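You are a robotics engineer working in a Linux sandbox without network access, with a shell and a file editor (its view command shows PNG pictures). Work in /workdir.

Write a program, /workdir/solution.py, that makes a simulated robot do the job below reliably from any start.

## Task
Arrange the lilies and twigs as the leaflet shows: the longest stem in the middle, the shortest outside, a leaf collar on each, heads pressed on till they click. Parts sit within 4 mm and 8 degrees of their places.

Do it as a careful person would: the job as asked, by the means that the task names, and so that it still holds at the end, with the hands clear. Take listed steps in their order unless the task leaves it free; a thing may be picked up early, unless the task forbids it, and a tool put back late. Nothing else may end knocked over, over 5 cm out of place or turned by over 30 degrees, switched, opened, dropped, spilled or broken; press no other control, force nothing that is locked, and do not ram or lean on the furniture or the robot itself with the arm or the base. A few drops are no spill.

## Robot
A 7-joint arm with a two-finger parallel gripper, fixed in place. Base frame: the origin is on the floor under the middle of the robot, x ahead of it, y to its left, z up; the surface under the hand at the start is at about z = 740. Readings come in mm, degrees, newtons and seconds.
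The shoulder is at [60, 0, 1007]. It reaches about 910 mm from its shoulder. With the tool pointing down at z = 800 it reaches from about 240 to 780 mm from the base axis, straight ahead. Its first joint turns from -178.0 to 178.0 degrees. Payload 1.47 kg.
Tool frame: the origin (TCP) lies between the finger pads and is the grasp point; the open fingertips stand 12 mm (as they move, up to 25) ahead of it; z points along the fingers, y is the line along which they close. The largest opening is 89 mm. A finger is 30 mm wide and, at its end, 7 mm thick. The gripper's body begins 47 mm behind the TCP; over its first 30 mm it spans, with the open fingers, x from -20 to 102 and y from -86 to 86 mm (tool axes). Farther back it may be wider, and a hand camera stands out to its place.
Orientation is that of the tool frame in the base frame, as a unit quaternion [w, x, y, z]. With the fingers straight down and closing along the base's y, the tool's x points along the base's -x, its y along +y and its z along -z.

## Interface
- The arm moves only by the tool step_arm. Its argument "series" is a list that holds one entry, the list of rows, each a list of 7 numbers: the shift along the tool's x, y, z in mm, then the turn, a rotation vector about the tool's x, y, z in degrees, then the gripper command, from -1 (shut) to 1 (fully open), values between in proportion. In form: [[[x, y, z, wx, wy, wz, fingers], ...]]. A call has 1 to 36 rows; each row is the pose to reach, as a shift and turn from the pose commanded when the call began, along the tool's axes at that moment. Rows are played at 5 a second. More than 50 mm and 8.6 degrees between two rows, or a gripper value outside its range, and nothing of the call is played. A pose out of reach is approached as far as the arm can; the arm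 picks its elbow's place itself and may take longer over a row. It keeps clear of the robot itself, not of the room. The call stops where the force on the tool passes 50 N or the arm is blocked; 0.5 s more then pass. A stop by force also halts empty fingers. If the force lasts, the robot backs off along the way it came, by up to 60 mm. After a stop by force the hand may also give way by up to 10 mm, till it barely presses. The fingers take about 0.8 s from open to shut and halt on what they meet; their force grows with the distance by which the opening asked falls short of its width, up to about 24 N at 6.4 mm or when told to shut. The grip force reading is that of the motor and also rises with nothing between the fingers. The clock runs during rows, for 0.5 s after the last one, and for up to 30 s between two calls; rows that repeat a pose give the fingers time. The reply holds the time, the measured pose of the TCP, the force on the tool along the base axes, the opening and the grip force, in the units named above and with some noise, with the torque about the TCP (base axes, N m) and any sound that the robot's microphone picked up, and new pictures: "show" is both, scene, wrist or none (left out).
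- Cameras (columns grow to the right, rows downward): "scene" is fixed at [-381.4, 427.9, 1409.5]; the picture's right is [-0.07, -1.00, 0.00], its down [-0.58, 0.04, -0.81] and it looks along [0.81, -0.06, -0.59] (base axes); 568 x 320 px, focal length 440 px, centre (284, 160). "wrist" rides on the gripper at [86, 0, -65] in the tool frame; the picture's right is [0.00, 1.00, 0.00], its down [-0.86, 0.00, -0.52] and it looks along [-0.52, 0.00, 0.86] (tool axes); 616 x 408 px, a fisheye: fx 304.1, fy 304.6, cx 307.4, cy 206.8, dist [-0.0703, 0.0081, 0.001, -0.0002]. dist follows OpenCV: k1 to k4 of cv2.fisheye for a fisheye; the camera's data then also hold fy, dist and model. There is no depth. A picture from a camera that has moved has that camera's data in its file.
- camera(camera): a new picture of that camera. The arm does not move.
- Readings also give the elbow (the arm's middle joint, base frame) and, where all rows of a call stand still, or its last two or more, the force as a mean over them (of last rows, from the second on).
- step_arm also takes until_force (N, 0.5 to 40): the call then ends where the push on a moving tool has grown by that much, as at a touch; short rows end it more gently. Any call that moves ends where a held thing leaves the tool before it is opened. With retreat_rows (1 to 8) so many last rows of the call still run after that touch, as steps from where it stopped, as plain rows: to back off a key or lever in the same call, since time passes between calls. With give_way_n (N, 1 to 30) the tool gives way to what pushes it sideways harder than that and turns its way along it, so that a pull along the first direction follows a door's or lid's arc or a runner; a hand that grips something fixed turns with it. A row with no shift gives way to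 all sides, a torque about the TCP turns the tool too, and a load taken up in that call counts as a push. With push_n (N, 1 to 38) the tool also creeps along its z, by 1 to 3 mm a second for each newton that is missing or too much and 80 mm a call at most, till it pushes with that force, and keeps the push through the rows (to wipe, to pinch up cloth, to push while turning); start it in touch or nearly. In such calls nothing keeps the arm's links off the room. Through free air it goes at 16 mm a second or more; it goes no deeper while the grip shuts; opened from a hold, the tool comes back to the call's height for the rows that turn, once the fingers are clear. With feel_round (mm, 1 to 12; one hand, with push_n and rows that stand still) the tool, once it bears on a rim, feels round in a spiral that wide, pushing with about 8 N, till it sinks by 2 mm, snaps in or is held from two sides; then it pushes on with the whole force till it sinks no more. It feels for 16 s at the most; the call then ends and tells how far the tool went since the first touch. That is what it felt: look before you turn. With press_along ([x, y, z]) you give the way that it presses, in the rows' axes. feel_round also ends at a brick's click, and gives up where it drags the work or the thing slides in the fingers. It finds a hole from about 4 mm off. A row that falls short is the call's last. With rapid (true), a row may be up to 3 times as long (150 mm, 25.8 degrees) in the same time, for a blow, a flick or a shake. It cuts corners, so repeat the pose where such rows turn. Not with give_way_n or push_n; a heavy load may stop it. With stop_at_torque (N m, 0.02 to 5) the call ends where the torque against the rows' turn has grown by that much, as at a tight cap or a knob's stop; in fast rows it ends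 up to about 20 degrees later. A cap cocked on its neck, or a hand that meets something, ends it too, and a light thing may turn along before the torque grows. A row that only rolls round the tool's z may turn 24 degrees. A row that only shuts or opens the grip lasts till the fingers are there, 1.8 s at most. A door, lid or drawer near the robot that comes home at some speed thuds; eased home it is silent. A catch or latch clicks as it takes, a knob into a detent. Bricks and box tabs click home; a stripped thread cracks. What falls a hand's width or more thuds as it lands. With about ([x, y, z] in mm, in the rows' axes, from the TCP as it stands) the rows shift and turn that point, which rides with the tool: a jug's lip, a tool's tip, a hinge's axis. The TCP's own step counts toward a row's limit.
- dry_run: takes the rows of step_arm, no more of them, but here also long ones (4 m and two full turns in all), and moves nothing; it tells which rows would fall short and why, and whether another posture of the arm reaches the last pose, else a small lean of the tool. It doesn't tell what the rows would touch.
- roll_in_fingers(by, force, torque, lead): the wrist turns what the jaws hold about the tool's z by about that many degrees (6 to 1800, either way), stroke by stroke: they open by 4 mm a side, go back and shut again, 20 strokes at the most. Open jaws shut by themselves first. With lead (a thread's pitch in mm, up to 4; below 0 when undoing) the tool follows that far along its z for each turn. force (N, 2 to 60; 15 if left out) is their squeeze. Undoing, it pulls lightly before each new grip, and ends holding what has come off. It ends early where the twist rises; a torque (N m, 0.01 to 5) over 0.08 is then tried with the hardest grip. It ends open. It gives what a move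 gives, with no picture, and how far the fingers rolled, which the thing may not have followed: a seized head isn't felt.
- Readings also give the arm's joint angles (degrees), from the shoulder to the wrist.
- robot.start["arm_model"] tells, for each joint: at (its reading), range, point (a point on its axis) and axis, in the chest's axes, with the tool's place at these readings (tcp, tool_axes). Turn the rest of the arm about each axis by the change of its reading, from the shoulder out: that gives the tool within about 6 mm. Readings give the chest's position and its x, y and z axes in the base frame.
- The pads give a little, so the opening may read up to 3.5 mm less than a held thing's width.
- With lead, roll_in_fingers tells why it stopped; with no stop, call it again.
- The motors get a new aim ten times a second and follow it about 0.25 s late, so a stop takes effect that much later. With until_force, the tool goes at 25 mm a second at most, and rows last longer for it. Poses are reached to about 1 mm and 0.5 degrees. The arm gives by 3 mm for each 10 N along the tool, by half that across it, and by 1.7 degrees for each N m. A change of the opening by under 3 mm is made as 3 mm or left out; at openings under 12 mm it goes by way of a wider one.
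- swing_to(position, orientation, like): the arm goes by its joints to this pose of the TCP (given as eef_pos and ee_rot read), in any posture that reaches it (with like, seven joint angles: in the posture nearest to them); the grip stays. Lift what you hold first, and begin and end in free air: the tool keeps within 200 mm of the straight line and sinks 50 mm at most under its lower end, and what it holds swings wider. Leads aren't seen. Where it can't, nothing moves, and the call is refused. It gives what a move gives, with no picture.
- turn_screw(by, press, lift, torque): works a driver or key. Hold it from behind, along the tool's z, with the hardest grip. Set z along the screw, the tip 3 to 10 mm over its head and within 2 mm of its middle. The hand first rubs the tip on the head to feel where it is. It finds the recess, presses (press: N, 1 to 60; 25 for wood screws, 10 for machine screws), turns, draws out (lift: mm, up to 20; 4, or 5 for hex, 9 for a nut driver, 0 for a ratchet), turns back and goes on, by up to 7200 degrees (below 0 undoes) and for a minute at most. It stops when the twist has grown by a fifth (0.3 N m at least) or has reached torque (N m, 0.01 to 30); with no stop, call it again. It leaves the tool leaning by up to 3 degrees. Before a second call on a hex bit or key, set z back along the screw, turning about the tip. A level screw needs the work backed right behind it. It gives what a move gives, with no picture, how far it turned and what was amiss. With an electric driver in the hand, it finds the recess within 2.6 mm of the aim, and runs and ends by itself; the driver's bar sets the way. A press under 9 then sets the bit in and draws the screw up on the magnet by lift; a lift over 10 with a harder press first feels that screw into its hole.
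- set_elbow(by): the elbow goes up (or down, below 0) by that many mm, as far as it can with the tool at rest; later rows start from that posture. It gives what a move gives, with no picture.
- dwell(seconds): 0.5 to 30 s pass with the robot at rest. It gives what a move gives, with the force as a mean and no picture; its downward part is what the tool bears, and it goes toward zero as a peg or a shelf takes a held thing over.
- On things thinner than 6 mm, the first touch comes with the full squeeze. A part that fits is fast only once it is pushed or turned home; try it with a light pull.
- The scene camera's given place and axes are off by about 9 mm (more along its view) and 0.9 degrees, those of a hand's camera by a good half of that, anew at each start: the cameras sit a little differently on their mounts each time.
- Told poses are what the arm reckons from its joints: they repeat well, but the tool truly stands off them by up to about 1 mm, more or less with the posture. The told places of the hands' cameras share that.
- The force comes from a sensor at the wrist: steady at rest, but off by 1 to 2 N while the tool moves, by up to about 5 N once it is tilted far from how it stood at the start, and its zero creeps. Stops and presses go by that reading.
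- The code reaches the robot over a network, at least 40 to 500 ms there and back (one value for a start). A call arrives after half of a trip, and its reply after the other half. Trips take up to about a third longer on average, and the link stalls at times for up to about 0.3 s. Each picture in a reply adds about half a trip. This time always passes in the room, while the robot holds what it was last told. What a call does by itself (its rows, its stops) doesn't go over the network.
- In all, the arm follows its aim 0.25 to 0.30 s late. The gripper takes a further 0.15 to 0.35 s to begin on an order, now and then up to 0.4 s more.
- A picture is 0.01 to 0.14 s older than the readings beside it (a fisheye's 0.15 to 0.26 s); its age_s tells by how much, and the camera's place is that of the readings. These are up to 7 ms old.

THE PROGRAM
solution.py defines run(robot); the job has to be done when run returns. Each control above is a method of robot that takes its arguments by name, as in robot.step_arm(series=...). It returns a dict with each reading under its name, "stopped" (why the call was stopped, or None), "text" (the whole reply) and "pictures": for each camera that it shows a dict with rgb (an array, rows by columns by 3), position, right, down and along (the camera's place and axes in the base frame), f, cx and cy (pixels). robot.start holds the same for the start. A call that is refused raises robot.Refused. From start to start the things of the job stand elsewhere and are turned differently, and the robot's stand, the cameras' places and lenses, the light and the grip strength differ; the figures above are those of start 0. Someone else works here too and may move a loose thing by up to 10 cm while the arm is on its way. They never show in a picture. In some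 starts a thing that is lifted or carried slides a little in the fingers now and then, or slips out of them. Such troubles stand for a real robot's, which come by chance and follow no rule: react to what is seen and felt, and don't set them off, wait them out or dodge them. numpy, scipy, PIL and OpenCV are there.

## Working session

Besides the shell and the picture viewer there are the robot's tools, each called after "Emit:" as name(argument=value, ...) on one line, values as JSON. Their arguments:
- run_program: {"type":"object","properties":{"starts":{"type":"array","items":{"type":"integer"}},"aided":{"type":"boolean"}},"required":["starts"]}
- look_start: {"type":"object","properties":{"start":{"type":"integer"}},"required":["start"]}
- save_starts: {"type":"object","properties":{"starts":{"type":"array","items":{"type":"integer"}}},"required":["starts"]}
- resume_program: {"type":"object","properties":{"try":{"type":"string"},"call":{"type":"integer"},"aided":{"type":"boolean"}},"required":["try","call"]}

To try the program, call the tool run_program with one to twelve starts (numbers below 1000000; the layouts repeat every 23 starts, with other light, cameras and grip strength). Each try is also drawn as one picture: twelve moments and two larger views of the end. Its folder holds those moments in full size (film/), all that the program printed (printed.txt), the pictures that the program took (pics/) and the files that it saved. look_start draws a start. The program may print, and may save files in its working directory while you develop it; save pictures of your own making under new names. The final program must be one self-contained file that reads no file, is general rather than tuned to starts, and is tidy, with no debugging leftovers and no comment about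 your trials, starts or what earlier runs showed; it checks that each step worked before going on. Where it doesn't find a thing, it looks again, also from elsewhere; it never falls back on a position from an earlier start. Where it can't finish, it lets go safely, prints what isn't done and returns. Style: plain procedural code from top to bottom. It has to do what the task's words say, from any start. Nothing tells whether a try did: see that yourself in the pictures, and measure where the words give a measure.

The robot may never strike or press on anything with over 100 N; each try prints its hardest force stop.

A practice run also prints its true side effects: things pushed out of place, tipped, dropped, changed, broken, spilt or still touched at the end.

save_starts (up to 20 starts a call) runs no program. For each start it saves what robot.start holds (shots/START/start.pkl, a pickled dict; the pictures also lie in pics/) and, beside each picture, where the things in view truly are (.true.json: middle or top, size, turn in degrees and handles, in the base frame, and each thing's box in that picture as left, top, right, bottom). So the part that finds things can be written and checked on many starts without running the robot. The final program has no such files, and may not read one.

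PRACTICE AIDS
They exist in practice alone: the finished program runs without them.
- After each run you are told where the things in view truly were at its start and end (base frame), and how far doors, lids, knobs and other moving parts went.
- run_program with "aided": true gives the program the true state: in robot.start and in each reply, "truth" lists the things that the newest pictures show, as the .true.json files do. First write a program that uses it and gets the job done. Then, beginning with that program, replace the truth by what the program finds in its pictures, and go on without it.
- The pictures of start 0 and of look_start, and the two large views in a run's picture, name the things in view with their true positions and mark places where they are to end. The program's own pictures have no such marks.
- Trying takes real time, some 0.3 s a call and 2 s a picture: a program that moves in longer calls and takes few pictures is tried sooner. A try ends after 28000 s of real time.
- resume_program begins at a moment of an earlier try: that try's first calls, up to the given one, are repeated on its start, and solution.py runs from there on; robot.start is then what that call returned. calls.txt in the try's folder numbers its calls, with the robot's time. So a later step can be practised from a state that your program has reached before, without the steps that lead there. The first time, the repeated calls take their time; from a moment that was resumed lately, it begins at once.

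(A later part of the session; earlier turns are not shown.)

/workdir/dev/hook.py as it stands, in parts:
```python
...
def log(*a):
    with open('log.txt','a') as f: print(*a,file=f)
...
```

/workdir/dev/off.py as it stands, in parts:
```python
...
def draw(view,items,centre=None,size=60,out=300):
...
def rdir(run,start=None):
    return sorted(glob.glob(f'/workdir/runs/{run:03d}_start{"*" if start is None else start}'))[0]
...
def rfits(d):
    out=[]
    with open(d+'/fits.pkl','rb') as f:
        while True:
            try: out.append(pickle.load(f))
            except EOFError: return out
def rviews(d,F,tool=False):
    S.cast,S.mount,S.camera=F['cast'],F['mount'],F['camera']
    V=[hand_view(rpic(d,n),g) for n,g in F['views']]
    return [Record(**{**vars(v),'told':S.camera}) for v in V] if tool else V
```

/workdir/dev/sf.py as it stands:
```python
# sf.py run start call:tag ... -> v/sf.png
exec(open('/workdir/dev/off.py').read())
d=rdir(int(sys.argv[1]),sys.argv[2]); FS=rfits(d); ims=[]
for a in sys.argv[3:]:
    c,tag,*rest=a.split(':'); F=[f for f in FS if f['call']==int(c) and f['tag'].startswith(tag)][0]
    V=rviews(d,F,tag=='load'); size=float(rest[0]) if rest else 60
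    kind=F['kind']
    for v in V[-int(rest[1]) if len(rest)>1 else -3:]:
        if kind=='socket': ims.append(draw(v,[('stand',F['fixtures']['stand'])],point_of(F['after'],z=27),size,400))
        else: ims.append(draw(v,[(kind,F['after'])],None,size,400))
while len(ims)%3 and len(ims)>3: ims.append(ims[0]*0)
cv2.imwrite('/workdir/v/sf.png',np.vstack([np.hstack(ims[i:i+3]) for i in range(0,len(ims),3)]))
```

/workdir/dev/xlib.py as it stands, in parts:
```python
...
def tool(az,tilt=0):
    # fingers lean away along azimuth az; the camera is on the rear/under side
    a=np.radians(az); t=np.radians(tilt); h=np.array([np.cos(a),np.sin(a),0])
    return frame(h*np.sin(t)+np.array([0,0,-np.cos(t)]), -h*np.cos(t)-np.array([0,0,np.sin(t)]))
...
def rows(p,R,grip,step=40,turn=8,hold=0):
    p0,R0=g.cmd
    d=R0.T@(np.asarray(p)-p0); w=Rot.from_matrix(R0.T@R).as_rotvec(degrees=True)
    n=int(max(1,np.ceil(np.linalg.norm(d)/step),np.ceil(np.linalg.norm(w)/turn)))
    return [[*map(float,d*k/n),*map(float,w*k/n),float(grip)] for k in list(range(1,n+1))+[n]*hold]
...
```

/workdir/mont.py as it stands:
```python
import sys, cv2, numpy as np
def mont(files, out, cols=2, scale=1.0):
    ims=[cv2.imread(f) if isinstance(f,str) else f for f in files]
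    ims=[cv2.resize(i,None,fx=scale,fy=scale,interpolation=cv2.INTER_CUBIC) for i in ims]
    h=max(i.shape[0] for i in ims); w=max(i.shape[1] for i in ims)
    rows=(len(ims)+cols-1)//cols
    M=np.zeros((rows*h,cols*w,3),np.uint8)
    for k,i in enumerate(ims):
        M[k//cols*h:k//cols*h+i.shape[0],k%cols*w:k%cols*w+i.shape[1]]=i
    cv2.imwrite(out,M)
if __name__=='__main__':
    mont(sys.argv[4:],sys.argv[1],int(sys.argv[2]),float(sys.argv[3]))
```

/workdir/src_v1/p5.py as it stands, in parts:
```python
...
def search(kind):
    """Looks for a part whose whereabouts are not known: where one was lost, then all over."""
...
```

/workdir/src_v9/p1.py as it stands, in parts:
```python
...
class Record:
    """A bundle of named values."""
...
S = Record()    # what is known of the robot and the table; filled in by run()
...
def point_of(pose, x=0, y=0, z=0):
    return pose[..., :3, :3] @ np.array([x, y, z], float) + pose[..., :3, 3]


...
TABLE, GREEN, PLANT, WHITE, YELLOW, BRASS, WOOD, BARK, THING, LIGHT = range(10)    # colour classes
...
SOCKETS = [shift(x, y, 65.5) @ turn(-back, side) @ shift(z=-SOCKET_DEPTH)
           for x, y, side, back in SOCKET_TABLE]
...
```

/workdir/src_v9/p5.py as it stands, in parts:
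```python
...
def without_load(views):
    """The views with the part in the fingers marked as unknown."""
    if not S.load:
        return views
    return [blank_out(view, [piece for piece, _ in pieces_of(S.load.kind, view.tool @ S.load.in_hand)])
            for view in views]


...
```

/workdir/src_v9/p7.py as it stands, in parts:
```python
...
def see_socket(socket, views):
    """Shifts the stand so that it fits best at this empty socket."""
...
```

```bash
cd /workdir && cat src/p2*.py
```

```text
# ---------------------------------------------------------------- pictures

def chroma(rgb):
    """Log ratios of red and of blue to green, and the brightness."""
    light = cv2.GaussianBlur(rgb.astype(np.float32), (0, 0), 0.6) + 5
    red, green, blue = np.moveaxis(np.log(light), -1, 0)
    return red - green, blue - green, light.mean(-1)


def colour_cast(pictures):
    """How the camera tints white, judged by the blue table top, the bluest large thing in view."""
    u, v, light = np.hstack([np.array(chroma(picture["rgb"]))[:, :250:3, 60:-60:3].reshape(3, -1)
                             for picture in pictures])
    u, v = u[light > 50], v[light > 50]
    top = v - u > np.percentile(v - u, 75)
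    return np.median(u[top]) + 0.12, np.median(v[top]) - 0.13


def matte(rgb, core):
    """A map of pure pixels, widened by the share that the mixed pixels round them have of it."""
    weight = cv2.GaussianBlur(core ** 2, (0, 0), 1.3)[..., None] + 1e-4
    pure = cv2.GaussianBlur(rgb * core[..., None] ** 2, (0, 0), 1.3) / weight
    near = cv2.dilate(core, cv2.getStructuringElement(cv2.MORPH_ELLIPSE, (5, 5)))
    off = norm(rgb - pure, axis=-1) * (near > 0.05)
    return np.maximum(core, ramp(near, 0.2, 0.7) * ramp(off / (cv2.dilate(off, np.ones((5, 5))) + 1), 0.8, 0.1))


def colour_maps(rgb, cast):
    """For each colour class, how much each pixel belongs to it, from 0 to 255."""
    u, v, light = chroma(rgb)
    u, v, rgb = u - cast[0], v - cast[1], rgb.astype(np.float32)
    warm = u - v
    around = cv2.morphologyEx(light, cv2.MORPH_CLOSE, np.ones((27, 27)))
    maps = np.empty((10,) + u.shape, np.float32)
    maps[TABLE] = ramp(-warm, 0.05, 0.15) * ramp(u, -0.3, -0.23)
    maps[THING] = 1 - maps[TABLE]
    near_green = cv2.dilate(ramp(np.minimum(-u, -v), 0.03, 0.14), np.ones((5, 5)))
    maps[GREEN] = ramp(-1.5 * u - v, 0.12, 0.5) * near_green
    maps[PLANT] = matte(rgb, ramp(np.minimum(0.07 - u, -0.16 - v), 0, 0.12))
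    maps[WHITE] = (ramp(warm, -0.19, -0.08) * ramp(warm, 0.32, 0.17) * ramp(v, -0.3, -0.18)
                   * ramp(light / np.median(light), 0.35, 0.55))
    maps[YELLOW] = matte(rgb, ramp(-v, 0.45, 0.65) * ramp(u, -0.15, 0))
    maps[BRASS] = ramp(-v, 0.22, 0.45) * ramp(u, -0.08, 0.04)
    maps[WOOD] = ramp(warm, 0.04, 0.22) * ramp(v, -0.65, -0.5) * ramp(u, -0.05, 0.03)
    maps[BARK] = ramp(light / around, 0.85, 0.55) * ramp(u, -0.08, 0.04)
    maps[LIGHT] = ramp(light / np.median(light), 0.3, 1.6)
    return np.round(255 * maps).astype(np.uint8)


def to_pixels(lens, points):
    """Pixel columns and rows of points given in the camera's frame."""
    x, y, z = np.moveaxis(np.asarray(points, np.float32), -1, 0)
    r = np.hypot(x, y) + 1e-6
    angle = np.minimum(np.arctan2(r, z), 1.5)
    k, a2 = [float(c) for c in lens["dist"]], angle * angle
    scale = angle * (1 + a2 * (k[0] + a2 * (k[1] + a2 * (k[2] + a2 * k[3])))) / r
    return (float(lens["f"]) * x * scale + float(lens["cx"]),
            float(lens["fy"]) * y * scale + float(lens["cy"]))


def to_rays(lens, pixels):
    """Directions of the fisheye's pixels in the camera's frame."""
    flat = (pixels - [lens["cx"], lens["cy"]]) / [lens["f"], lens["fy"]]
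    bent = angle = norm(flat, axis=1)
    for _ in range(10):
        angle = bent / np.polyval([*lens["dist"][::-1], 1], angle * angle)
    return np.column_stack([unit(flat) * np.sin(angle)[:, None], np.cos(angle)])


def told_eye(picture):
    axes = np.column_stack([picture["right"], picture["down"], picture["along"]])
    return pose_of(picture["position"], Rotation.from_matrix(axes).as_matrix())


def eye_of(view):
    return view.told @ S.mount


def blank_out(view, hulls):
    """The view with the convex hulls of these point sets (base frame) marked as unknown."""
    mask = np.zeros(view.known.shape, np.uint8)
    for points in hulls:
        pixels = np.stack(to_pixels(view.lens, apply(inv(eye_of(view)), points)), -1)
        cv2.fillConvexPoly(mask, cv2.convexHull(np.round(pixels).astype(np.int32)), 1)
    hidden = cv2.dilate(mask, np.ones((5, 5))) > 0
    return Record(**{**vars(view), "known": np.where(hidden, np.float32(np.nan), view.known)})


def hand_view(picture, gap):
    """A picture of the hand's camera as colour maps.

    known is 1 where they tell of the room, and NaN at the picture's rim and on the hand itself."""
    maps = colour_maps(picture["rgb"], S.cast)
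    known = np.ones(maps.shape[1:], np.float32)
    row, column = np.indices(known.shape)
    known[np.hypot(column - picture["cx"], row - picture["cy"]) > 0.48 * known.shape[1]] = np.nan
    known[[0, -1]] = known[:, [0, -1]] = np.nan
    view = Record(lens=picture, told=told_eye(picture), maps=maps, known=known)
    view.tool = view.told @ inv(S.camera)
    low, high = hand_boxes(gap)
    return blank_out(view, [apply(view.tool, box_points(a, b))
                            for a, b in zip(low[:-CAMERA_BOXES], high[:-CAMERA_BOXES])])


def pixel_values(image, column, row):
    return np.vstack([cv2.remap(image, column[k:k + 30000], row[k:k + 30000], cv2.INTER_LINEAR,
                                borderMode=cv2.BORDER_REPLICATE) for k in range(0, len(row), 30000)])


def sample(view, points, colours):
    """How much the view shows these colours at points (m, n, 3) of the camera's frame."""
    height, width = view.known.shape
    column, row = to_pixels(view.lens, points)
    values = pixel_values(view.maps.reshape(-1, width), column, row + height * np.float32(colours))
    return values * pixel_values(view.known, column, row) / 255


def seen_colour(views, points, colours, unseen=0.0):
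    """The mean over the views, nearer ones counting more, at points (m, n, 3) of the base frame."""
    total = weight = 0
    for view in views:
        local = apply(inv(eye_of(view)).astype(np.float32), points.astype(np.float32))
        value = sample(view, local, colours)
        near = np.where(np.isnan(value), 0, (400 / norm(local, axis=-1)) ** 3)
        total, weight = total + near * np.nan_to_num(value), weight + near
    return (total + 0.02 * unseen) / (weight + 0.02)


def calibrate(pictures):
    """How the hand's camera truly sits, from features that several of its pictures share."""
    sift, matcher = cv2.SIFT_create(contrastThreshold=0.02), cv2.BFMatcher()
    features = []
    for picture in pictures:
        keys, codes = sift.detectAndCompute(cv2.cvtColor(picture["rgb"], cv2.COLOR_RGB2GRAY), None)
        features.append((np.array([key.pt for key in keys]) - 0.25, codes))
    told, matches = np.array([told_eye(picture) for picture in pictures]), []
    for i, j in zip(*np.triu_indices(len(pictures), 1)):
        for best, second in matcher.knnMatch(features[i][1], features[j][1], k=2):
            a, b = features[i][0][best.queryIdx], features[j][0][best.trainIdx]
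            if best.distance < 0.7 * second.distance and norm(a - b) > 5:
                matches.append((i, j, *a, *b))
    matches = np.array(matches)
    first, second = matches[:, :2].astype(int).T
    rays = to_rays(pictures[0], matches[:, 2:4]), to_rays(pictures[0], matches[:, 4:])

    def misses(error):
        eyes = told @ shift(*error[:3]) @ turn(*error[3:])
        a, b = [np.einsum("nij,nj->ni", eyes[k, :3, :3], r) for k, r in zip((first, second), rays)]
        base = eyes[second, :3, 3] - eyes[first, :3, 3]
        na, nb = np.cross(base, a), np.cross(base, b)
        miss = pictures[0]["f"] * (na * b).sum(1) / np.sqrt((na ** 2 + nb ** 2).sum(1) + 1e-6)
        return np.r_[miss, error / [50, 50, 50, 5, 5, 5]]

    error = np.zeros(6)
    for scale in (3, 1, 0.3):
        error = least_squares(misses, error, loss="cauchy", f_scale=scale).x
    return shift(*error[:3]) @ turn(*error[3:])


# ---------------------------------------------------------------- fitting shapes to pictures

def tube_outline(tube, eye):
    """Points on the outline of a body of revolution seen from the eye, and their normals."""
    frame, h0, r0, h1, r1, colour, ends = tube
    x, y, z = apply(inv(frame), [eye])[0]
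    reach, slope = np.hypot(x, y) + 1e-6, (r1 - r0) / (h1 - h0)
    share = np.linspace(0.06, 0.94, max(2, int(np.sqrt(h1 - h0) * 1.3)))
    h, r = np.tile(h0 + share * (h1 - h0), 2), np.tile(r0 + share * (r1 - r0), 2)
    graze = np.degrees(np.arccos(np.clip((r + slope * (z - h)) / reach, -1, 1)))
    angle, lift = graze * np.repeat([1, -1], len(share)), np.full(len(h), -slope)
    for end in ends:
        he, re, sign = (h1, r1, 1) if end else (h0, r0, -1)
        half = np.linspace(-70, 70, 7) + (180 if (z - he) * sign > 0 else 0)
        h, r = np.r_[h, np.full(7, he)], np.r_[r, np.full(7, re)]
        angle, lift = np.r_[angle, half], np.r_[lift, sign * np.abs(cos(half))]
    angle = angle + np.degrees(np.arctan2(y, x))
    return (apply(frame, vectors(r * cos(angle), r * sin(angle), h)),
            vectors(cos(angle), sin(angle), lift) @ frame[:3, :3].T, colour)


def own_colours(shape, eye, points):
    """The colour that the shape itself shows at these points, seen from the eye; TABLE beside it."""
    sight = shape.middle * UP - eye
    across = np.linalg.svd(sight[None])[2][1:].T

    def pixels(p):
        flat = (p - eye) @ across * (sight @ sight / ((p - eye) @ sight))[:, None]
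        return np.clip(np.round(3 * flat + 160), 0, 319).astype(np.int32)

    canvas = np.full((320, 320), TABLE, np.uint8)
    corners = np.split(pixels(np.vstack([patch for patch, _ in shape.patches])),
                       np.cumsum([len(patch) for patch, _ in shape.patches]))
    for k in np.argsort(-norm([patch.mean(0) - eye for patch, _ in shape.patches], axis=1)):
        cv2.fillConvexPoly(canvas, cv2.convexHull(corners[k]), shape.patches[k][1])
    return canvas.T[tuple(pixels(points).T)]


def outline(shape, eye, band=None):
    """Pairs of points just inside and just outside the shape's outline, seen from the eye.

    Gives the inner and outer points, their colours, and which of them lie on the round body."""
    pieces = [tube_outline(tube, eye) for tube in shape.tubes]
    on_body = sum(len(piece[0]) for piece in pieces) if hasattr(shape, "balls") else 0
    pieces += shape.rims
    if hasattr(shape, "sides"):
        edge, out, colour = shape.sides
        far = ((eye - edge) * out).sum(1, keepdims=True) < 0
        pieces.append((edge + far * shape.size[2] * UP, out, colour))
    if hasattr(shape, "buds"):
        buds = shape.buds[(unit(eye - shape.buds) * unit(shape.buds * [1, 1, 0])).sum(1) > -0.1]
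        for out in (UP, -UP, unit(np.cross(buds, UP)), unit(np.cross(UP, buds))):
            pieces.append((buds + out * [2.6, 2.6, 4.8], out + 0 * buds, WHITE))
    points, out = [np.vstack([piece[k] for piece in pieces]) for k in (0, 1)]
    colours = np.concatenate([np.full(len(piece[0]), piece[2]) for piece in pieces])
    sight = unit(points - eye)
    out = unit(out - sight * (out * sight).sum(1, keepdims=True))
    fine = np.minimum(norm(points - eye, axis=1, keepdims=True) / 250, shape.band)
    bands = [band] if band else [fine, shape.band]
    offsets, points = np.vstack([out * b for b in bands]), np.vstack([points] * len(bands))
    pairs = (points - offsets, points + offsets, np.tile(colours, len(bands)),
             np.tile(np.arange(len(colours)) < on_body, len(bands)))
    if not hasattr(shape, "patches"):
        return pairs
    inside, outside = own_colours(shape, eye, np.vstack(pairs[:2])).reshape(2, -1)
    return [values[(inside == pairs[2]) & (outside == TABLE)] for values in pairs]


def contrast(shape, view, poses, unspun, about, band=None):
    """For each pose, how well the outline parts the colours, pair by pair; NaN where unseen."""
    to_eye = inv(eye_of(view))
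    inner, outer, colours, on_body = outline(shape, inv(to_eye @ about)[:3, 3], band)
    result = np.empty((len(poses), len(colours)), np.float32)
    for chosen, frames in ((on_body, unspun), (~on_body, poses)):
        if chosen.any():
            frames = (to_eye @ frames).astype(np.float32)
            a, b = [sample(view, apply(frames, p[chosen].astype(np.float32)), colours[chosen])
                    for p in (inner, outer)]
            result[:, chosen] = a - 0.85 * b
    return result


def match(shape, pose, views):
    """How well the shape shows at this pose, from 0 to 1, and the share of it that is in view."""
    values = np.concatenate([[np.nan]] + [contrast(shape, view, pose[None], pose[None], pose)[0]
                                          for view in views])
    seen = ~np.isnan(values)
    return values[seen].sum() / (seen.sum() + 1), seen.mean()


def fit(shape, pose, views, spread, rounds=16, band=None, pivot=None, trust=0.0005):
    """The pose nearby at which the shape fits the views best, by an evolving cloud of trials.

    spread gives the uncertainty along and about the pivot's x, y and z; zero holds that fixed."""
    if not views:
        return pose
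    random, spread = np.random.default_rng(0), np.array(spread, float)
    pivot = shift(z=shape.middle) if pivot is None else pivot
    mean, cover = np.zeros(6), np.eye(6)
    rank = np.log(20.5) - np.log(np.arange(1, 21))
    rank /= rank.sum()

    def poses_at(steps):
        x, y, z, a, b, c = (steps * spread).T
        unspun = pose @ pivot @ shift(x, y, z) @ turn(a, b) @ inv(pivot)
        return unspun @ turn(z=c), unspun

    for _ in range(rounds):
        steps = mean + random.standard_normal((120, 6)) @ np.linalg.cholesky(cover).T
        steps[0] = mean
        poses, unspun = poses_at(steps)
        unspun = unspun @ turn(z=mean[5] * spread[5])
        values = np.hstack([contrast(shape, view, poses, unspun, poses[0], band) for view in views])
        usual = np.nansum(values) / (np.isfinite(values).sum() + 1)
        score = np.nansum(values - usual, 1) / (np.isfinite(values[0]).sum() + 10)
        score -= trust * (steps ** 2).sum(1)
        best = steps[np.argsort(-score)[:20]] - mean
        cover = 0.3 * cover + 0.7 * (best.T * rank) @ best + 1e-6 * np.eye(6)
        mean = mean + rank @ best
    return poses_at(mean)[0]


def best_views(views, point, count):
    """The views that show the point, the nearest first."""
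    shown = [(norm(eye_of(view)[:3, 3] - point), k) for k, view in enumerate(views)
             if not np.isnan(sample(view, apply(inv(eye_of(view)), [[point]]), [TABLE])[0, 0])]
    return [views[k] for _, k in sorted(shown)[:count]]
```

View /workdir/v/sf.png

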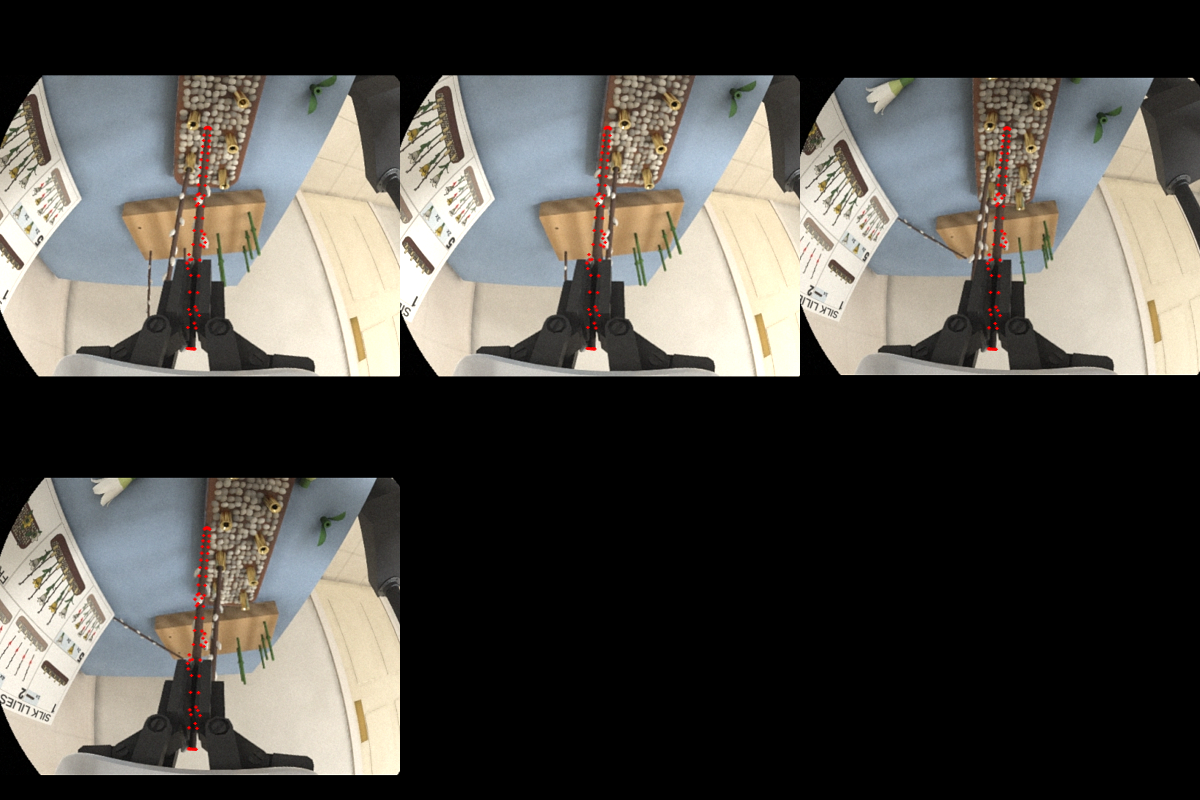

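```bash
cd /workdir && cat dev/off.py dev/st.py; ls runs/034_start136/pics | head -5; grep -n "gap \|engage\|fit load" runs/034_start136/log.txt | awk '{print}' | grep -v engage | cut -c1-150 | head -5
```

```text
import sys,time,importlib; sys.path[:0]=['/workdir/dev','/workdir']
import glob,pickle
from cam import survey,load
from mont import mont
for f in sorted(glob.glob('/workdir/src/p?.py')): exec(compile(open(f).read(),f,'exec'))
np.set_printoptions(precision=2, suppress=True, linewidth=170)
import os; DEBUG=os.environ.get("D")
def log(*a):
    if DEBUG: print(*a)
def log_grasps(*a): pass
S.load=None; S.floor=740
def rpose(r):
    w,x,y,z=r['ee_rot']; return pose_of(r['eef_pos'],Rotation.from_quat([x,y,z,w]).as_matrix())
def setup(shots,cal=True):
    shots=[r for r in shots if 'wrist' in r['pictures']]
    pics=[r['pictures']['wrist'] for r in shots]
    S.camera=inv(rpose(shots[0]))@told_eye(pics[0]); S.cast=colour_cast(pics)
    S.mount=calibrate(pics) if cal is True else shift(*cal[:3])@turn(*cal[3:])
    return [hand_view(p,r['finger_gap']) for p,r in zip(pics,shots)]
def vec6(T): return np.r_[T[:3,3],rotation_vector(T)]
def draw(view,items,centre=None,size=60,out=300):
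    c=centre if centre is not None else point_of(items[0][1],z=SHAPES[items[0][0]].middle)
    E=inv(eye_of(view)); l=apply(E,[c]); u,v=[float(a[0]) for a in to_pixels(view.lens,l)]; h=size*304/norm(l); k=out/(2*h)
    M=np.array([[k,0,-(u-h)*k],[0,k,-(v-h)*k]])
    im=cv2.warpAffine(np.ascontiguousarray(view.lens['rgb'][...,::-1]),M,(out,out),flags=cv2.INTER_CUBIC)
    im=np.clip(im*1.25,0,255).astype(np.uint8)
    for kind,pose in items:
        a,b,col,_=outline(shape_at(kind,pose) if pose[2,3]>700 else SHAPES[kind],inv(E@pose)[:3,3]); p=apply(E@pose,(a+b)[:len(a)//2]/2)
        for x,y in zip(*to_pixels(view.lens,p)): cv2.circle(im,(int(round((x-u+h)*k*16)),int(round((y-v+h)*k*16))),16,(0,0,255),-1,cv2.LINE_AA,4)
    return im
def maps_im(view):
    m=view.maps/255.; col=np.array([[120,60,20],[0,200,0],[0,55,130],[255,255,255],[0,230,255],[0,0,0],[30,70,110],[255,0,255],[0,0,0],[0,0,0]])
    im=np.clip(np.einsum('kij,kc->ijc',m,col),0,255).astype(np.uint8); im[np.isnan(view.known)]=(0,0,90); return im
import json
def rdir(run,start=None):
    return sorted(glob.glob(f'/workdir/runs/{run:03d}_start{"*" if start is None else start}'))[0]
def rpic(d,n):
    n=rnums(d)[n]
    p=json.load(open(f'{d}/pics/{n:03d}_wrist.json')); p['rgb']=cv2.imread(f'{d}/pics/{n:03d}_wrist.png')[...,::-1].copy(); return p
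def rnums(d): return sorted(int(os.path.basename(f).split('_')[0]) for f in glob.glob(d+'/pics/*_wrist.json'))
def rfits(d):
    out=[]
    with open(d+'/fits.pkl','rb') as f:
        while True:
            try: out.append(pickle.load(f))
            except EOFError: return out
def rviews(d,F,tool=False):
    S.cast,S.mount,S.camera=F['cast'],F['mount'],F['camera']
    V=[hand_view(rpic(d,n),g) for n,g in F['views']]
    return [Record(**{**vars(v),'told':S.camera}) for v in V] if tool else V
# load a state of a run into S:  state(run,start,call)
exec(open('/workdir/dev/off.py').read())
def states(d):
    out=[]
    with open(d+'/states.pkl','rb') as f:
        while True:
            try: out.append(pickle.load(f))
            except EOFError: return out
def rich(x):
    if isinstance(x,tuple) and len(x)==2 and isinstance(x[0],str) and x[0]=='Record': return Record(**{k:rich(v) for k,v in x[1].items()})
    if isinstance(x,list): return [rich(v) for v in x]
    return x
def state(run,start,call):
    d=rdir(run,start); st=[s for s in states(d) if s['calls']==call][0]
    for k,v in st.items(): setattr(S,k,rich(v))
    return d
import re
def at_call(d,call):
    """sets the reading to that of a call that has a fit"""
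    F=[f for f in rfits(d) if f['call']>=call][0]
    l=[l for l in open(d+'/replies.txt') if l.startswith('%d '%F['call'])][0]; q=np.array(re.findall(r'\[([^\]]*)\]',l)[2].split(),float)
    x,y,z,w=Rotation.from_matrix(F['tool'][:3,:3]).as_quat(); S.reading={'ee_rot':[w,x,y,z],'eef_pos':F['tool'][:3,3],'joint angles':q,'stopped':None,'t':0}
    return F
000_scene.json
000_scene.png
000_wrist.json
000_wrist.png
001_wrist.json
29:gap 30.1 49.6 [ 1.5 -8.1 -5.4  0.8  0.1 -0.5]
40:gap 6.4 6.7 [-0.2 -0.7 -0.3  0.5 -0.3  0.1]
41:  fit load twig #54 p22 d [-0.3 -0.2  0.5 -1.9 -0.4 -0.8] score 0.75 0.75 ERR [-0.3 -1.3  1. ] tilt 12/12 yaw -27/-27.0
43:  fit load twig #57 p24 d [-0.4 -0.1  0.3  0.1  0.2  1.7] score 0.72 0.72 ERR [-0.9 -1.2  1. ] tilt 10/10 yaw -25/-26.0
61:gap 6.7 6.7 [-0.2 -0.6 -0.3  0.5  0.1 -0.1]
```

```bash
cd /workdir && cat > dev/t36.py <<'E'
# zoom on the foot of a held rod: t36.py run start call...
exec(open('/workdir/dev/st.py').read())
d=rdir(int(sys.argv[1]),sys.argv[2]); FS=rfits(d); rows=[]
for c in sys.argv[3:]:
    F=[f for f in FS if f['call']==int(c) and f['tag']=='load'][0]
    V=rviews(d,F,True); ims=[draw(v,[(F['kind'],F['after'])],point_of(F['after']),20,300) for v in V]
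    mx=np.max([v.lens['rgb'] for v in V],0); v=V[0]
    ims.append(draw(Record(**{**vars(v),'lens':{**v.lens,'rgb':mx}}),[(F['kind'],F['after'])],point_of(F['after']),20,300))
    b=np.min([w.maps[BARK if F['kind']=='twig' else GREEN] for w in V],0)
    ims.append(draw(Record(**{**vars(v),'lens':{**v.lens,'rgb':np.dstack([b]*3)//4*3}}),[(F['kind'],F['after'])],point_of(F['after']),20,300))
    rows.append(np.hstack(ims))
cv2.imwrite('/workdir/v/sf.png',np.vstack(rows))
E
python dev/t36.py 34 136 57 88 167
```

```text
(no output)
```

View /workdir/v/sf.png

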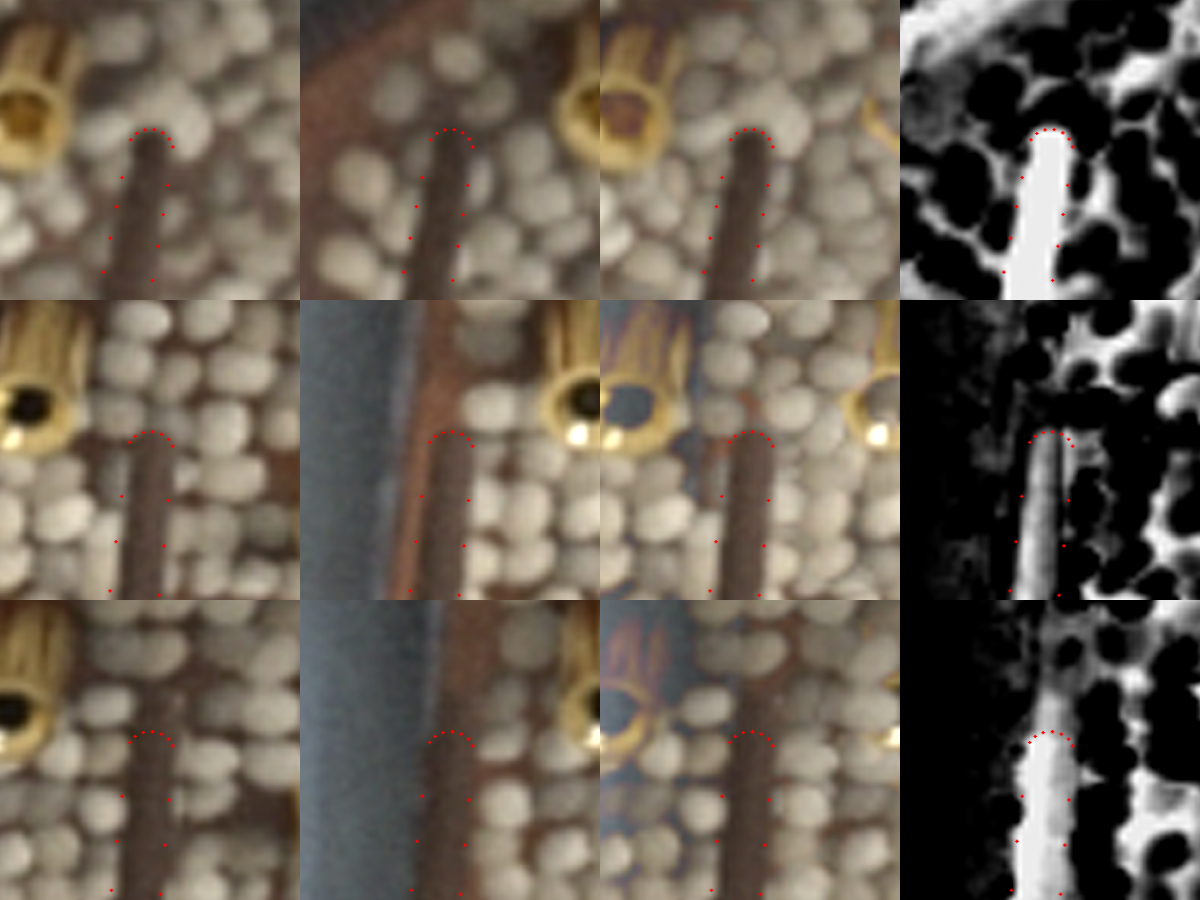

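```bash
cd /workdir && cat > dev/t37.py <<'E'
import glob,re,collections,numpy as np,sys
R=collections.defaultdict(list)
for d in sorted(glob.glob('/workdir/runs/0[23]*_start*')):
    if int(d.split('/')[-1][:3])<int(sys.argv[1]): continue
    try: L=open(d+'/log.txt').read().splitlines()
    except: continue
    style=None; n=0; last=None; sock=False; call=0
    for l in L+['gap']:
        if l.startswith('plan ') and '(([' in l or l.startswith('plan ') and 'array' in l:
            m=re.search(r'plan (\w+).*?\(\(?(?:array\()?\[([^\]]*)\]',l); cand=(m[1],[float(x) for x in m[2].split(',')])
        if l.startswith('gap') or l.startswith('TROUBLE'):
            if n and style and sock: R[(style[0] if style[0] in('twig','collar') else 'head' if style[0] in('white','yellow') else 'stem',style[1][0] if style[0]=='twig' else 0,style[1][2])].append((n,last,d[-12:],call))
            n=0
            if l.startswith('gap'): style=cand; sock=False
        if l.startswith('  socket') or 'fit placed' in l and not n: sock=True
        if 'fit load' in l: call=int(re.search(r'#(\d+)',l)[1])
        if l.startswith('engage'): n+=1; last=l[7:l.index(']')+1]
for k in sorted(R):
    v=R[k]; print(k,len(v),'mean %.1f'%np.mean([x[0] for x in v]),' '.join('%d%s@%s#%d'%(x[0],x[1].replace(' ',','),x[2].replace('_start',':').strip('/s'),x[3]) for x in v if x[0]>2)[:400])
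E
python dev/t37.py 24
```

```text
Traceback (most recent call last):
  File "/workdir/dev/t37.py", line 14, in <module>
    if l.startswith('gap'): style=cand; sock=False
                                  ^^^^
NameError: name 'cand' is not defined
```

```bash
cd /workdir && grep -h "^plan twig" runs/034_start136/log.txt | head -2; sed -i "s/if l.startswith('plan ') and '((\[' in l or l.startswith('plan ') and 'array' in l:/if l.startswith('plan ') and 'None' not in l:/; s/m=re.search(r'plan (.w+).*/m=re.search(r'plan (\\\\w+) \\\\[[^\\\\]]*\\\\][^\\\\[]*\\\\[([^\\\\]]*)\\\\]',l); cand=(m[1],[float(x) for x in m[2].split(',')])/; s/style=None; n=0/cand=style=None; n=0/" dev/t37.py; python dev/t37.py 24
```

```text
plan twig [101.4 760.5 850.7] n 2 (array([165. ,   6.7, -24. ,  -0. ,   0. ]), '57+6', array([  68.6,   36.9,   30.4,   73.2,  -31. ,   53. , -145.9]))
plan twig [176.2 711.5 850.7] n 1 (array([182. ,   6.7, -24. ,  -0. ,   0. ]), '36+7', array([  90.1,   39.7,   -1. ,   57.8,  -21. ,   72.8, -108.6]))
('collar', 0, -30.0) 5 mean 1.2 
('collar', 0, -15.0) 35 mean 2.0 13[2.6,0.,]@028:50#741 13[2.6,0.,]@028:50#787 13[2.6,0.,]@028:50#833
('collar', 0, 0.0) 104 mean 1.4 13[2.6,0.,]@028:50#583 13[2.6,0.,]@028:50#629 13[2.6,0.,]@028:50#675
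('collar', 0, 15.0) 35 mean 1.1 3[1.,0.]@027:38#339
('collar', 0, 30.0) 3 mean 2.7 6[0.2,1.4]@027:42#392
('collar', 0, 75.0) 2 mean 1.0 
('head', 0, -75.0) 35 mean 2.6 12[-3.4,,0.,]@025:26#435 14[0.,,2.9]@025:41#562 3[-0.3,,0.,]@026:71#522 3[-0.3,,0.,]@026:72#420 3[-0.5,,0.,]@028:47#475 5[-3.5,-1.4]@029:53#638 5[-2.9,-1.4]@029:54#474 3[-0.5,,0.,]@034:118#414 6[-2.6,,1.4]@034:125#523
('head', 0, -65.0) 33 mean 1.4 3[-0.8,,1.5]@025:26#552 8[-4.5,,1.4]@034:117#535
('head', 0, -55.0) 24 mean 1.2 
('head', 0, -45.0) 71 mean 1.5 7[0.,,2.9]@025:26#671 9[-1.7,,0.,]@025:26#701 12[-5.9,,0.,]@031:91#547 3[-1.1,,0.,]@031:91#594
('head', 0, -35.0) 8 mean 1.1 
('head', 0, -30.0) 1 mean 1.0 
('head', 0, -25.0) 4 mean 1.5 3[-1.5,,0.6]@034:117#686
('stem', 0, -15.0) 8 mean 1.1 
('stem', 0, 0.0) 44 mean 1.1 
('stem', 0, 12.0) 1 mean 1.0 
('twig', 49.0, 62.0) 1 mean 1.0 
('twig', 49.0, 80.0) 4 mean 1.5 3[0.2,0.6]@034:136#313
('twig', 148.0, -35.0) 1 mean 1.0 
('twig', 150.0, 80.0) 1 mean 1.0 
('twig', 165.0, -35.0) 1 mean 2.0 
('twig', 165.0, -24.0) 6 mean 4.2 4[-1.2,,1.4]@034:131#140 12[-3.6,,0.,]@034:136#88 6[-0.9,,1.4]@034:136#167
('twig', 182.0, -35.0) 2 mean 7.0 13[,2.8,-1.1]@034:136#708
('twig', 182.0, -24.0) 4 mean 1.0 
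('twig', 182.0, -12.0) 1 mean 1.0 
('twig', 182.0, 0.0) 31 mean 1.0 
('twig', 182.0, 12.0) 9 mean 1.0 
```

```bash
cd /workdir && cat > dev/t38.py <<'E'
# socket and foot in the near views: t38.py run start call:socket...
exec(open('/workdir/dev/st.py').read())
d=rdir(int(sys.argv[1]),sys.argv[2]); FS=rfits(d); rows=[]
for a in sys.argv[3:]:
    c,k=map(int,a.split(':'))
    F=[f for f in FS if f['call']==c and f['tag']=='load'][0]; G=[f for f in FS if f['call']==c and f['tag']=='stand'][0]
    V=rviews(d,G); S.fixtures=dict(G['fixtures']); S.fixtures['stand']=G['after']; DEBUG=1
    S.load=Record(kind=F['kind'],in_hand=F['after']); see_socket(k,without_load(V))
    P=S.fixtures['stand']@SOCKETS[k]
    rows.append(np.hstack([draw(v,[('socket',P),(F['kind'],v.tool@F['after'])],point_of(P,z=27),16,300) for v in V]))
cv2.imwrite('/workdir/v/sf.png',np.vstack(rows))
E
python dev/t38.py 34 136 57:5 88:6 167:7
```

```text
  socket 5 [ 0.28  0.5  -0.09] 0.30 0.98
  socket 6 [ 0.27  0.42 -0.07] 0.32 1.00
  socket 7 [ 0.35  0.26 -0.06] 0.32 1.00
```

View /workdir/v/sf.png

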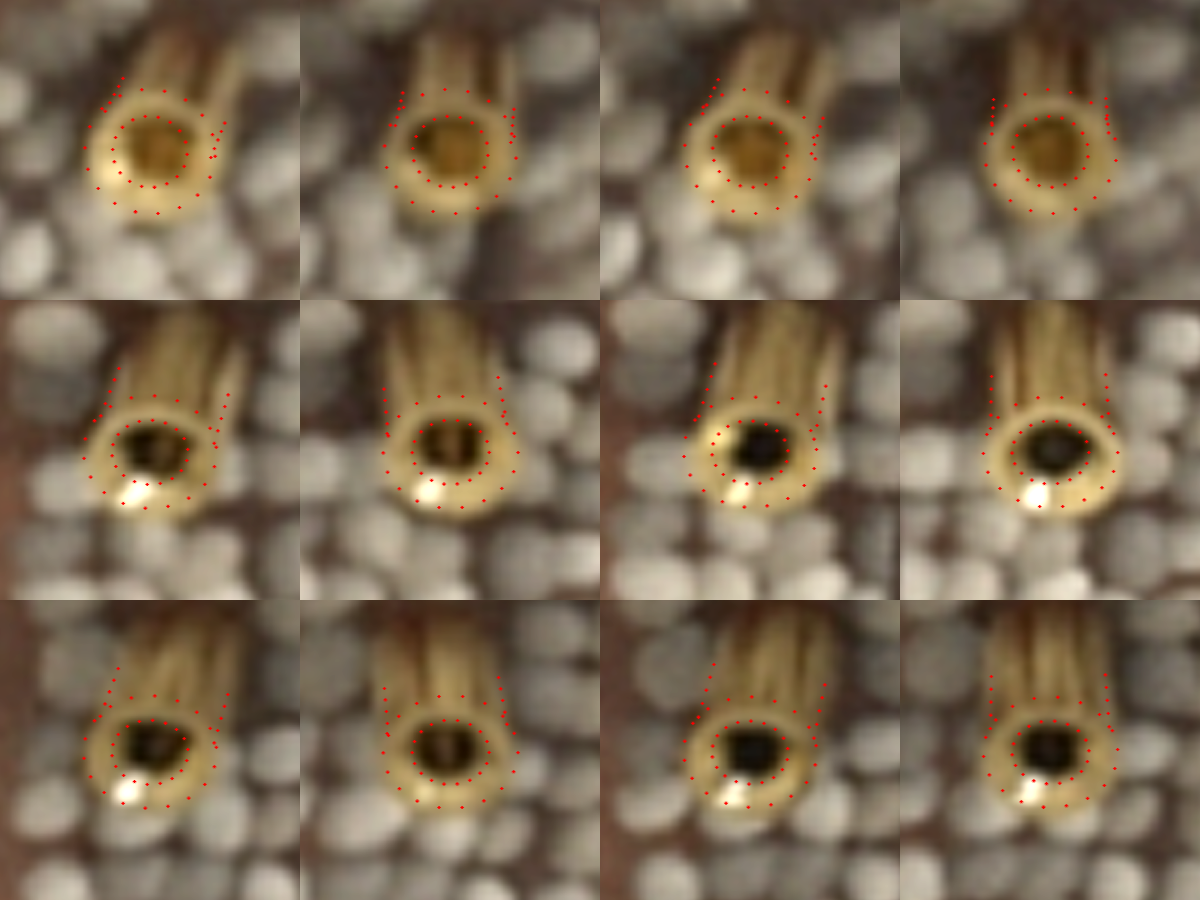

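```bash
cd /workdir && cat > dev/t36.py <<'E'
# zoom on the foot of a held rod in four views: t36.py run:start:call...
exec(open('/workdir/dev/st.py').read())
rows=[]
for a in sys.argv[1:]:
    r,s,c=a.split(':'); d=rdir(int(r),s); FS=[f for f in rfits(d) if f['tag']=='load']
    i=[k for k,f in enumerate(FS) if f['call']==int(c)][0]; F=FS[i]
    V=rviews(d,FS[i-1],True)+rviews(d,F,True); it=[(F['kind'],F['after'])]; c=point_of(F['after'])
    ims=[draw(v,it,c,16,200) for v in V]
    R=np.array([v.lens['rgb'] for v in V]); v=V[0]
    def show(x): ims.append(draw(Record(**{**vars(v),'lens':{**v.lens,'rgb':x}}),it,c,16,200))
    show(R.max(0)); show(np.clip(4*np.ptp(R.astype(int),axis=0).max(-1),0,255).astype(np.uint8)[...,None].repeat(3,-1))
    rows.append(np.hstack(ims))
cv2.imwrite('/workdir/v/sf.png',np.vstack(rows))
E
python dev/t36.py 34:136:57 34:136:88 34:136:167 34:131:140 34:136:708; W=175 ./lg 34 136 3 3 | grep -A22 -B12 "#708" | grep -v "^engage\|found" | cut -c1-170
```

```text
 fit stand stand #576 p183 d [-0.2 -0.5 0. 0. 0. -0.1] score 0.19 0.19 2.00 
 fit placed8 twig #576 p183 d [0.1 -0.5 0. -0.6 -2.6 0. ] score 0.48 1.00 ERR [0.4 0.1 0.4] tilt 12/13 yaw -177/-178.0
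=== step 3 [('twig', 8, 0)] call 689 t 1894 real 1575
plan medium [348.8 369.4 780.7] n 0 None
plan twig [133.5 644.7 851.6] n 1 (([182. , 6.7, -35. , 3.4, 0. ]), '48+15', ([86.7, 3.5, -6. , 120.1, 26.1, 23.7, 145.5]))
 fit part twig #693 p212 d [-1.4 -2. -1. 0.6 2. 3.7] score 0.68 ERR [-1.2 2.6 0.5] tilt 2/3 yaw -123/-124.0
plan twig [129.8 644.6 850.7] n 1 (([182. , 6.7, -35. , 3.4, 0. ]), '57+7', ([81.2, 2.7, 0.1, 121.8, 28.8, 22.2, 139.1]))
 fit part twig #696 p213 d [1. 0.6 0. 0.4 -0.5 -1. ] score 0.68 ERR [-1.3 2.6 0.5] tilt 2/3 yaw -124/-124.0
plan twig [129.7 644.6 850.8] n 1 (([182. , 6.7, -35. , 3.4, 0. ]), '49+7', ([81.2, 3. , 0.3, 121.2, 26.2, 22.5, 142.5]))
gap 6.7 6.7 [-0.2 -0.2 -1.2 0.3 -0.1 0. ]
 fit load twig #705 p215 d [-0.1 -0.2 2.2 -1.5 1.7 9.6] score 0.57 0.65 ERR [2.4 -2.2 1.4] tilt 8/9 yaw 87/78.0
 fit load twig #708 p217 d [0. -0.4 0.3 0.1 -0.4 -0.8] score 0.63 0.62 ERR [3. -1.6 2.2] tilt 10/11 yaw 92/82.0
 fit stand stand #708 p217 d [-0.6 0.6 0. 0. 0. -0. ] score 0.32 0.32 0.94 
 socket 8 [0.2 1. -0.1] 0.31 0.89
 fit placed8 twig #750 p219 d [-0.3 -0.6 0. -1.5 2.1 -0. ] score 0.06 0.75 ERR [49.8 -45.3 0.6] tilt 9/10 yaw 93/177.0
 fit placed8 twig #758 p223 d [-0. 0. 0. -1.3 -2. -0. ] score 0.08 1.00 ERR [49.9 -52.7 0.7] tilt 9/10 yaw 92/177.0
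TROUBLE a twig is not in its place 
=== step 3 [('twig', 8, 0)] call 758 t 2038 real 1666
```

View /workdir/v/sf.png

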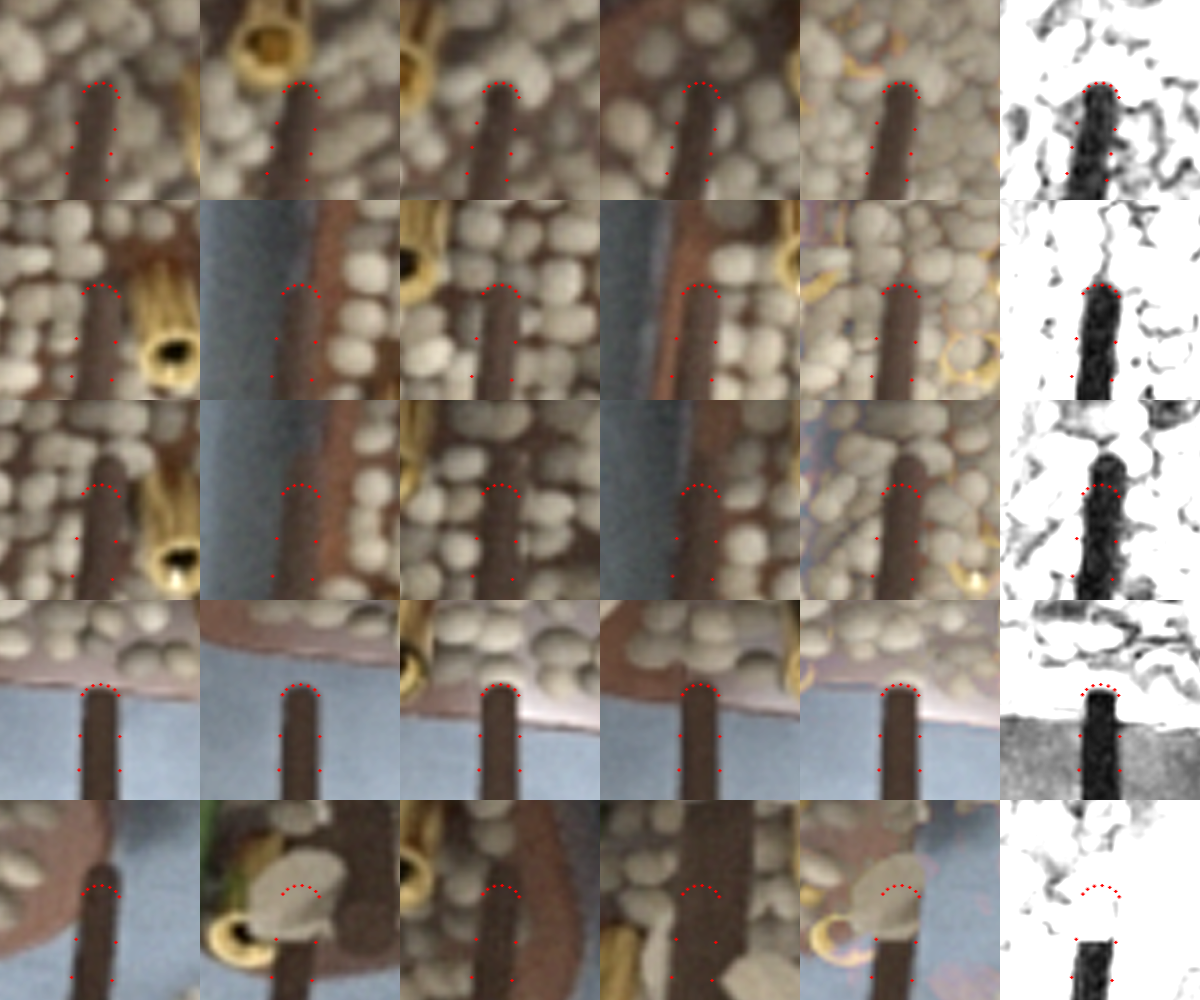

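```bash
cd /workdir && L=runs/034_start136/log.txt; a=$(grep -n "call 372 " $L | cut -d: -f1); sed -n "$a,+32p" $L | sed 's/array//g; s/  */ /g' | cut -c1-165; sed -n 392,398p runs/034_start136/replies.txt | cut -c1-140; python dev/sf.py 34 136 388:load:70 391:load:70 2>&1 | tail -1
```

```text
=== step 6 [('medium', 3, 0)] call 372 t 1110 real 1039
plan medium [ 1.3 640.4 808.5] n 1 (([97., 6., 0., 0., 0.]), '10+6', ([94.2, 34.8, 0.1, 73.7, 2. , 70.4, 3.5]))
 fit part medium #375 p121 d [ 1.3 -2.7 0. -1.7 -1.6 0. ] score 0.76 ERR [-0.1 -0.4 0.5] tilt 1/0 yaw 0/-33.0
plan medium [ 0.9 639.6 808.5] n 1 (([97., 6., 0., 0., 0.]), '15+6', ([95. , 37.6, 0. , 68.7, 0.5, 74.3, 4.8]))
 fit part medium #378 p122 d [ 0.3 -0.4 -0. -0.2 -0.1 -0. ] score 0.74 ERR [ 0.1 -0.5 0.5] tilt 1/0 yaw 0/-33.0
plan medium [ 1.1 639.5 808.5] n 1 (([97., 6., 0., 0., 0.]), '10+6', ([95. , 38. , 0. , 68.1, 0.4, 74.8, 4.9]))
gap 6.1 6 [ 0.3 -0.1 0.4 -0.4 -0.1 -0.1]
 fit load medium #387 p124 d [-0.3 -0.4 0.1 -0.2 -0.5 -0. ] score 0.78 0.79 ERR [ 0.9 -0.6 1.3] tilt 5/6 yaw 3/-31.0
 fit stand stand #387 p124 d [1.4 0. 0. 0. 0. 0.2] score 0.26 0.26 1.82 
 fit load medium #390 p126 d [ 0.2 -0.1 1.4 0.6 4.5 -0. ] score 0.65 0.76 ERR [ 1.2 -3.6 2.7] tilt 5/6 yaw 3/-30.0
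 fit stand stand #390 p126 d [ 0.3 -0. 0. 0. 0. 0. ] score 0.27 0.27 3.60 
 socket 3 [-0.1 -0.1 0. ] 0.40 1.00
engage [-0.6 0. ] False height -0.4 of 27.5 [0.3, -0.2, 1.0]
 call 394 None ['heard: thud']
 fit stand stand #396 p128 d [ 0.1 0.1 0. 0. 0. -0.1] score 0.25 0.25 1.85 
 fit placed3 medium #396 p128 d [-0.2 0.2 0. 1.3 2.2 0. ] score 0.01 0.95 ERR [-16.3 7. 59.1] tilt 8/88 yaw 3/-138.0
 fit placed3 medium #403 p132 d [-0.2 -0. 0. -1.2 3.4 -0. ] score 0.03 1.00 ERR [-15.1 9.5 59.1] tilt 7/88 yaw 3/-138.0
TROUBLE a medium stem is not in its place 
=== step 6 [('medium', 3, 0)] call 403 t 1202 real 1106
untwist [ 7.1 -14.5 10.9 135.1 48.5 77.1 -120.6] [ 74.5 -17.1 5.1 123. -33.9 61.4 76.5]
 fit stand stand #414 p136 d [-0.9 -0.8 0. 0. 0. 0.1] score 0.19 0.19 3.69 
 fit placed5 twig #414 p136 d [-0.2 0.1 0. -0.4 -0.1 0. ] score 0.57 1.00 ERR [-0.6 -0.5 0.2] tilt 13/13 yaw -26/-30.0
 fit placed6 twig #414 p136 d [0.5 0.2 0. 1.2 0.1 0. ] score 0.56 1.00 ERR [-0.4 -0.4 0.2] tilt 10/10 yaw 63/63.0
 fit placed7 twig #414 p136 d [-0.3 1. 0. 0.7 0.2 -0. ] score 0.44 1.00 ERR [-0.8 0. 0.1] tilt 10/10 yaw -132/-9.0
 fit placed8 twig #414 p136 d [-0. -0.3 0. 0.8 0.1 -0. ] score 0.62 0.96 ERR [-1.1 -0.1 0.4] tilt 13/13 yaw 168/163.0
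 fit placed2 long #414 p136 d [-0.3 0. 0. -0.1 0.1 -0. ] score 0.72 1.00 ERR [-0.8 -0. -0. ] tilt 0/0 yaw -42/-75.0
 fit placed1 medium #414 p136 d [ 0. 1.2 0. 0.3 -0. -0. ] score 0.76 0.75 ERR [ 0. -0.4 0.2] tilt 6/6 yaw 18/-15.0
 found medium False [350.5 362.1 786. ] 0.82 [ 0.3 -1. 0. ]
plan medium [348.9 369.1 781.1] n 0 None
plan medium [348.9 369.1 781.1] n 0 None
plan medium [348.9 369.1 781.1] n 0 None
 fit part medium #424 p142 d [-1.8 0.3 -0.3 0.5 2.5 -0. ] score 0.79 ERR [-0.5 -0.6 -0.8] tilt 91/88 yaw 67/-138.0
plan twig [407.5 394. 880.7] n 1 (([182. , 6.7, 0. , 0. , 0. ]), '11+4', ([42.2, 23.5, -0.9, 71.7, 9.1, 94. , 12.2]))
391 1163.1 [336.0, 370.7, 931.4] [0.3, -0.5, 0.3] 6.1 26.9 [ 25.  -2.  25. 126.  11.  52. -49.] None []
392 1167.8 [333.7, 373.5, 896.7] [0.3, -0.2, 1.0] 6.1 27.1 [ 25.   2.  26. 129.   9.  47. -48.] stopped in row 19: the force on the tool cha
393 1169.7 [333.7, 373.5, 896.7] [0.3, -0.5, 0.3] 24.0 0.1 [ 25.   2.  26. 129.   9.  47. -48.] None []
394 1173.2 [337.4, 364.7, 960.9] [0.3, -0.7, 0.5] 24.0 0.1 [ 24.  -4.  25. 124.  11.  58. -49.] None ['heard: thud']
395 1175.6 [369.1, 366.6, 958.6] [0.3, -0.4, 0.4] 24.0 0.0 [ 23.   0.  24. 119.   9.  58. -50.] None []
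396 1179.5 [305.8, 362.6, 962.9] [0.5, -0.5, 0.5] 24.0 0.0 [ 26.  -9.  26. 128.  13.  58. -48.] None []
397 1186.6 [298.8, 377.3, 977.1] [0.5, -0.6, 0.3] 24.0 0.1 [ 12. -22.  51. 136.  -9.  44.  65.] None []
IndexError: list index out of range
```

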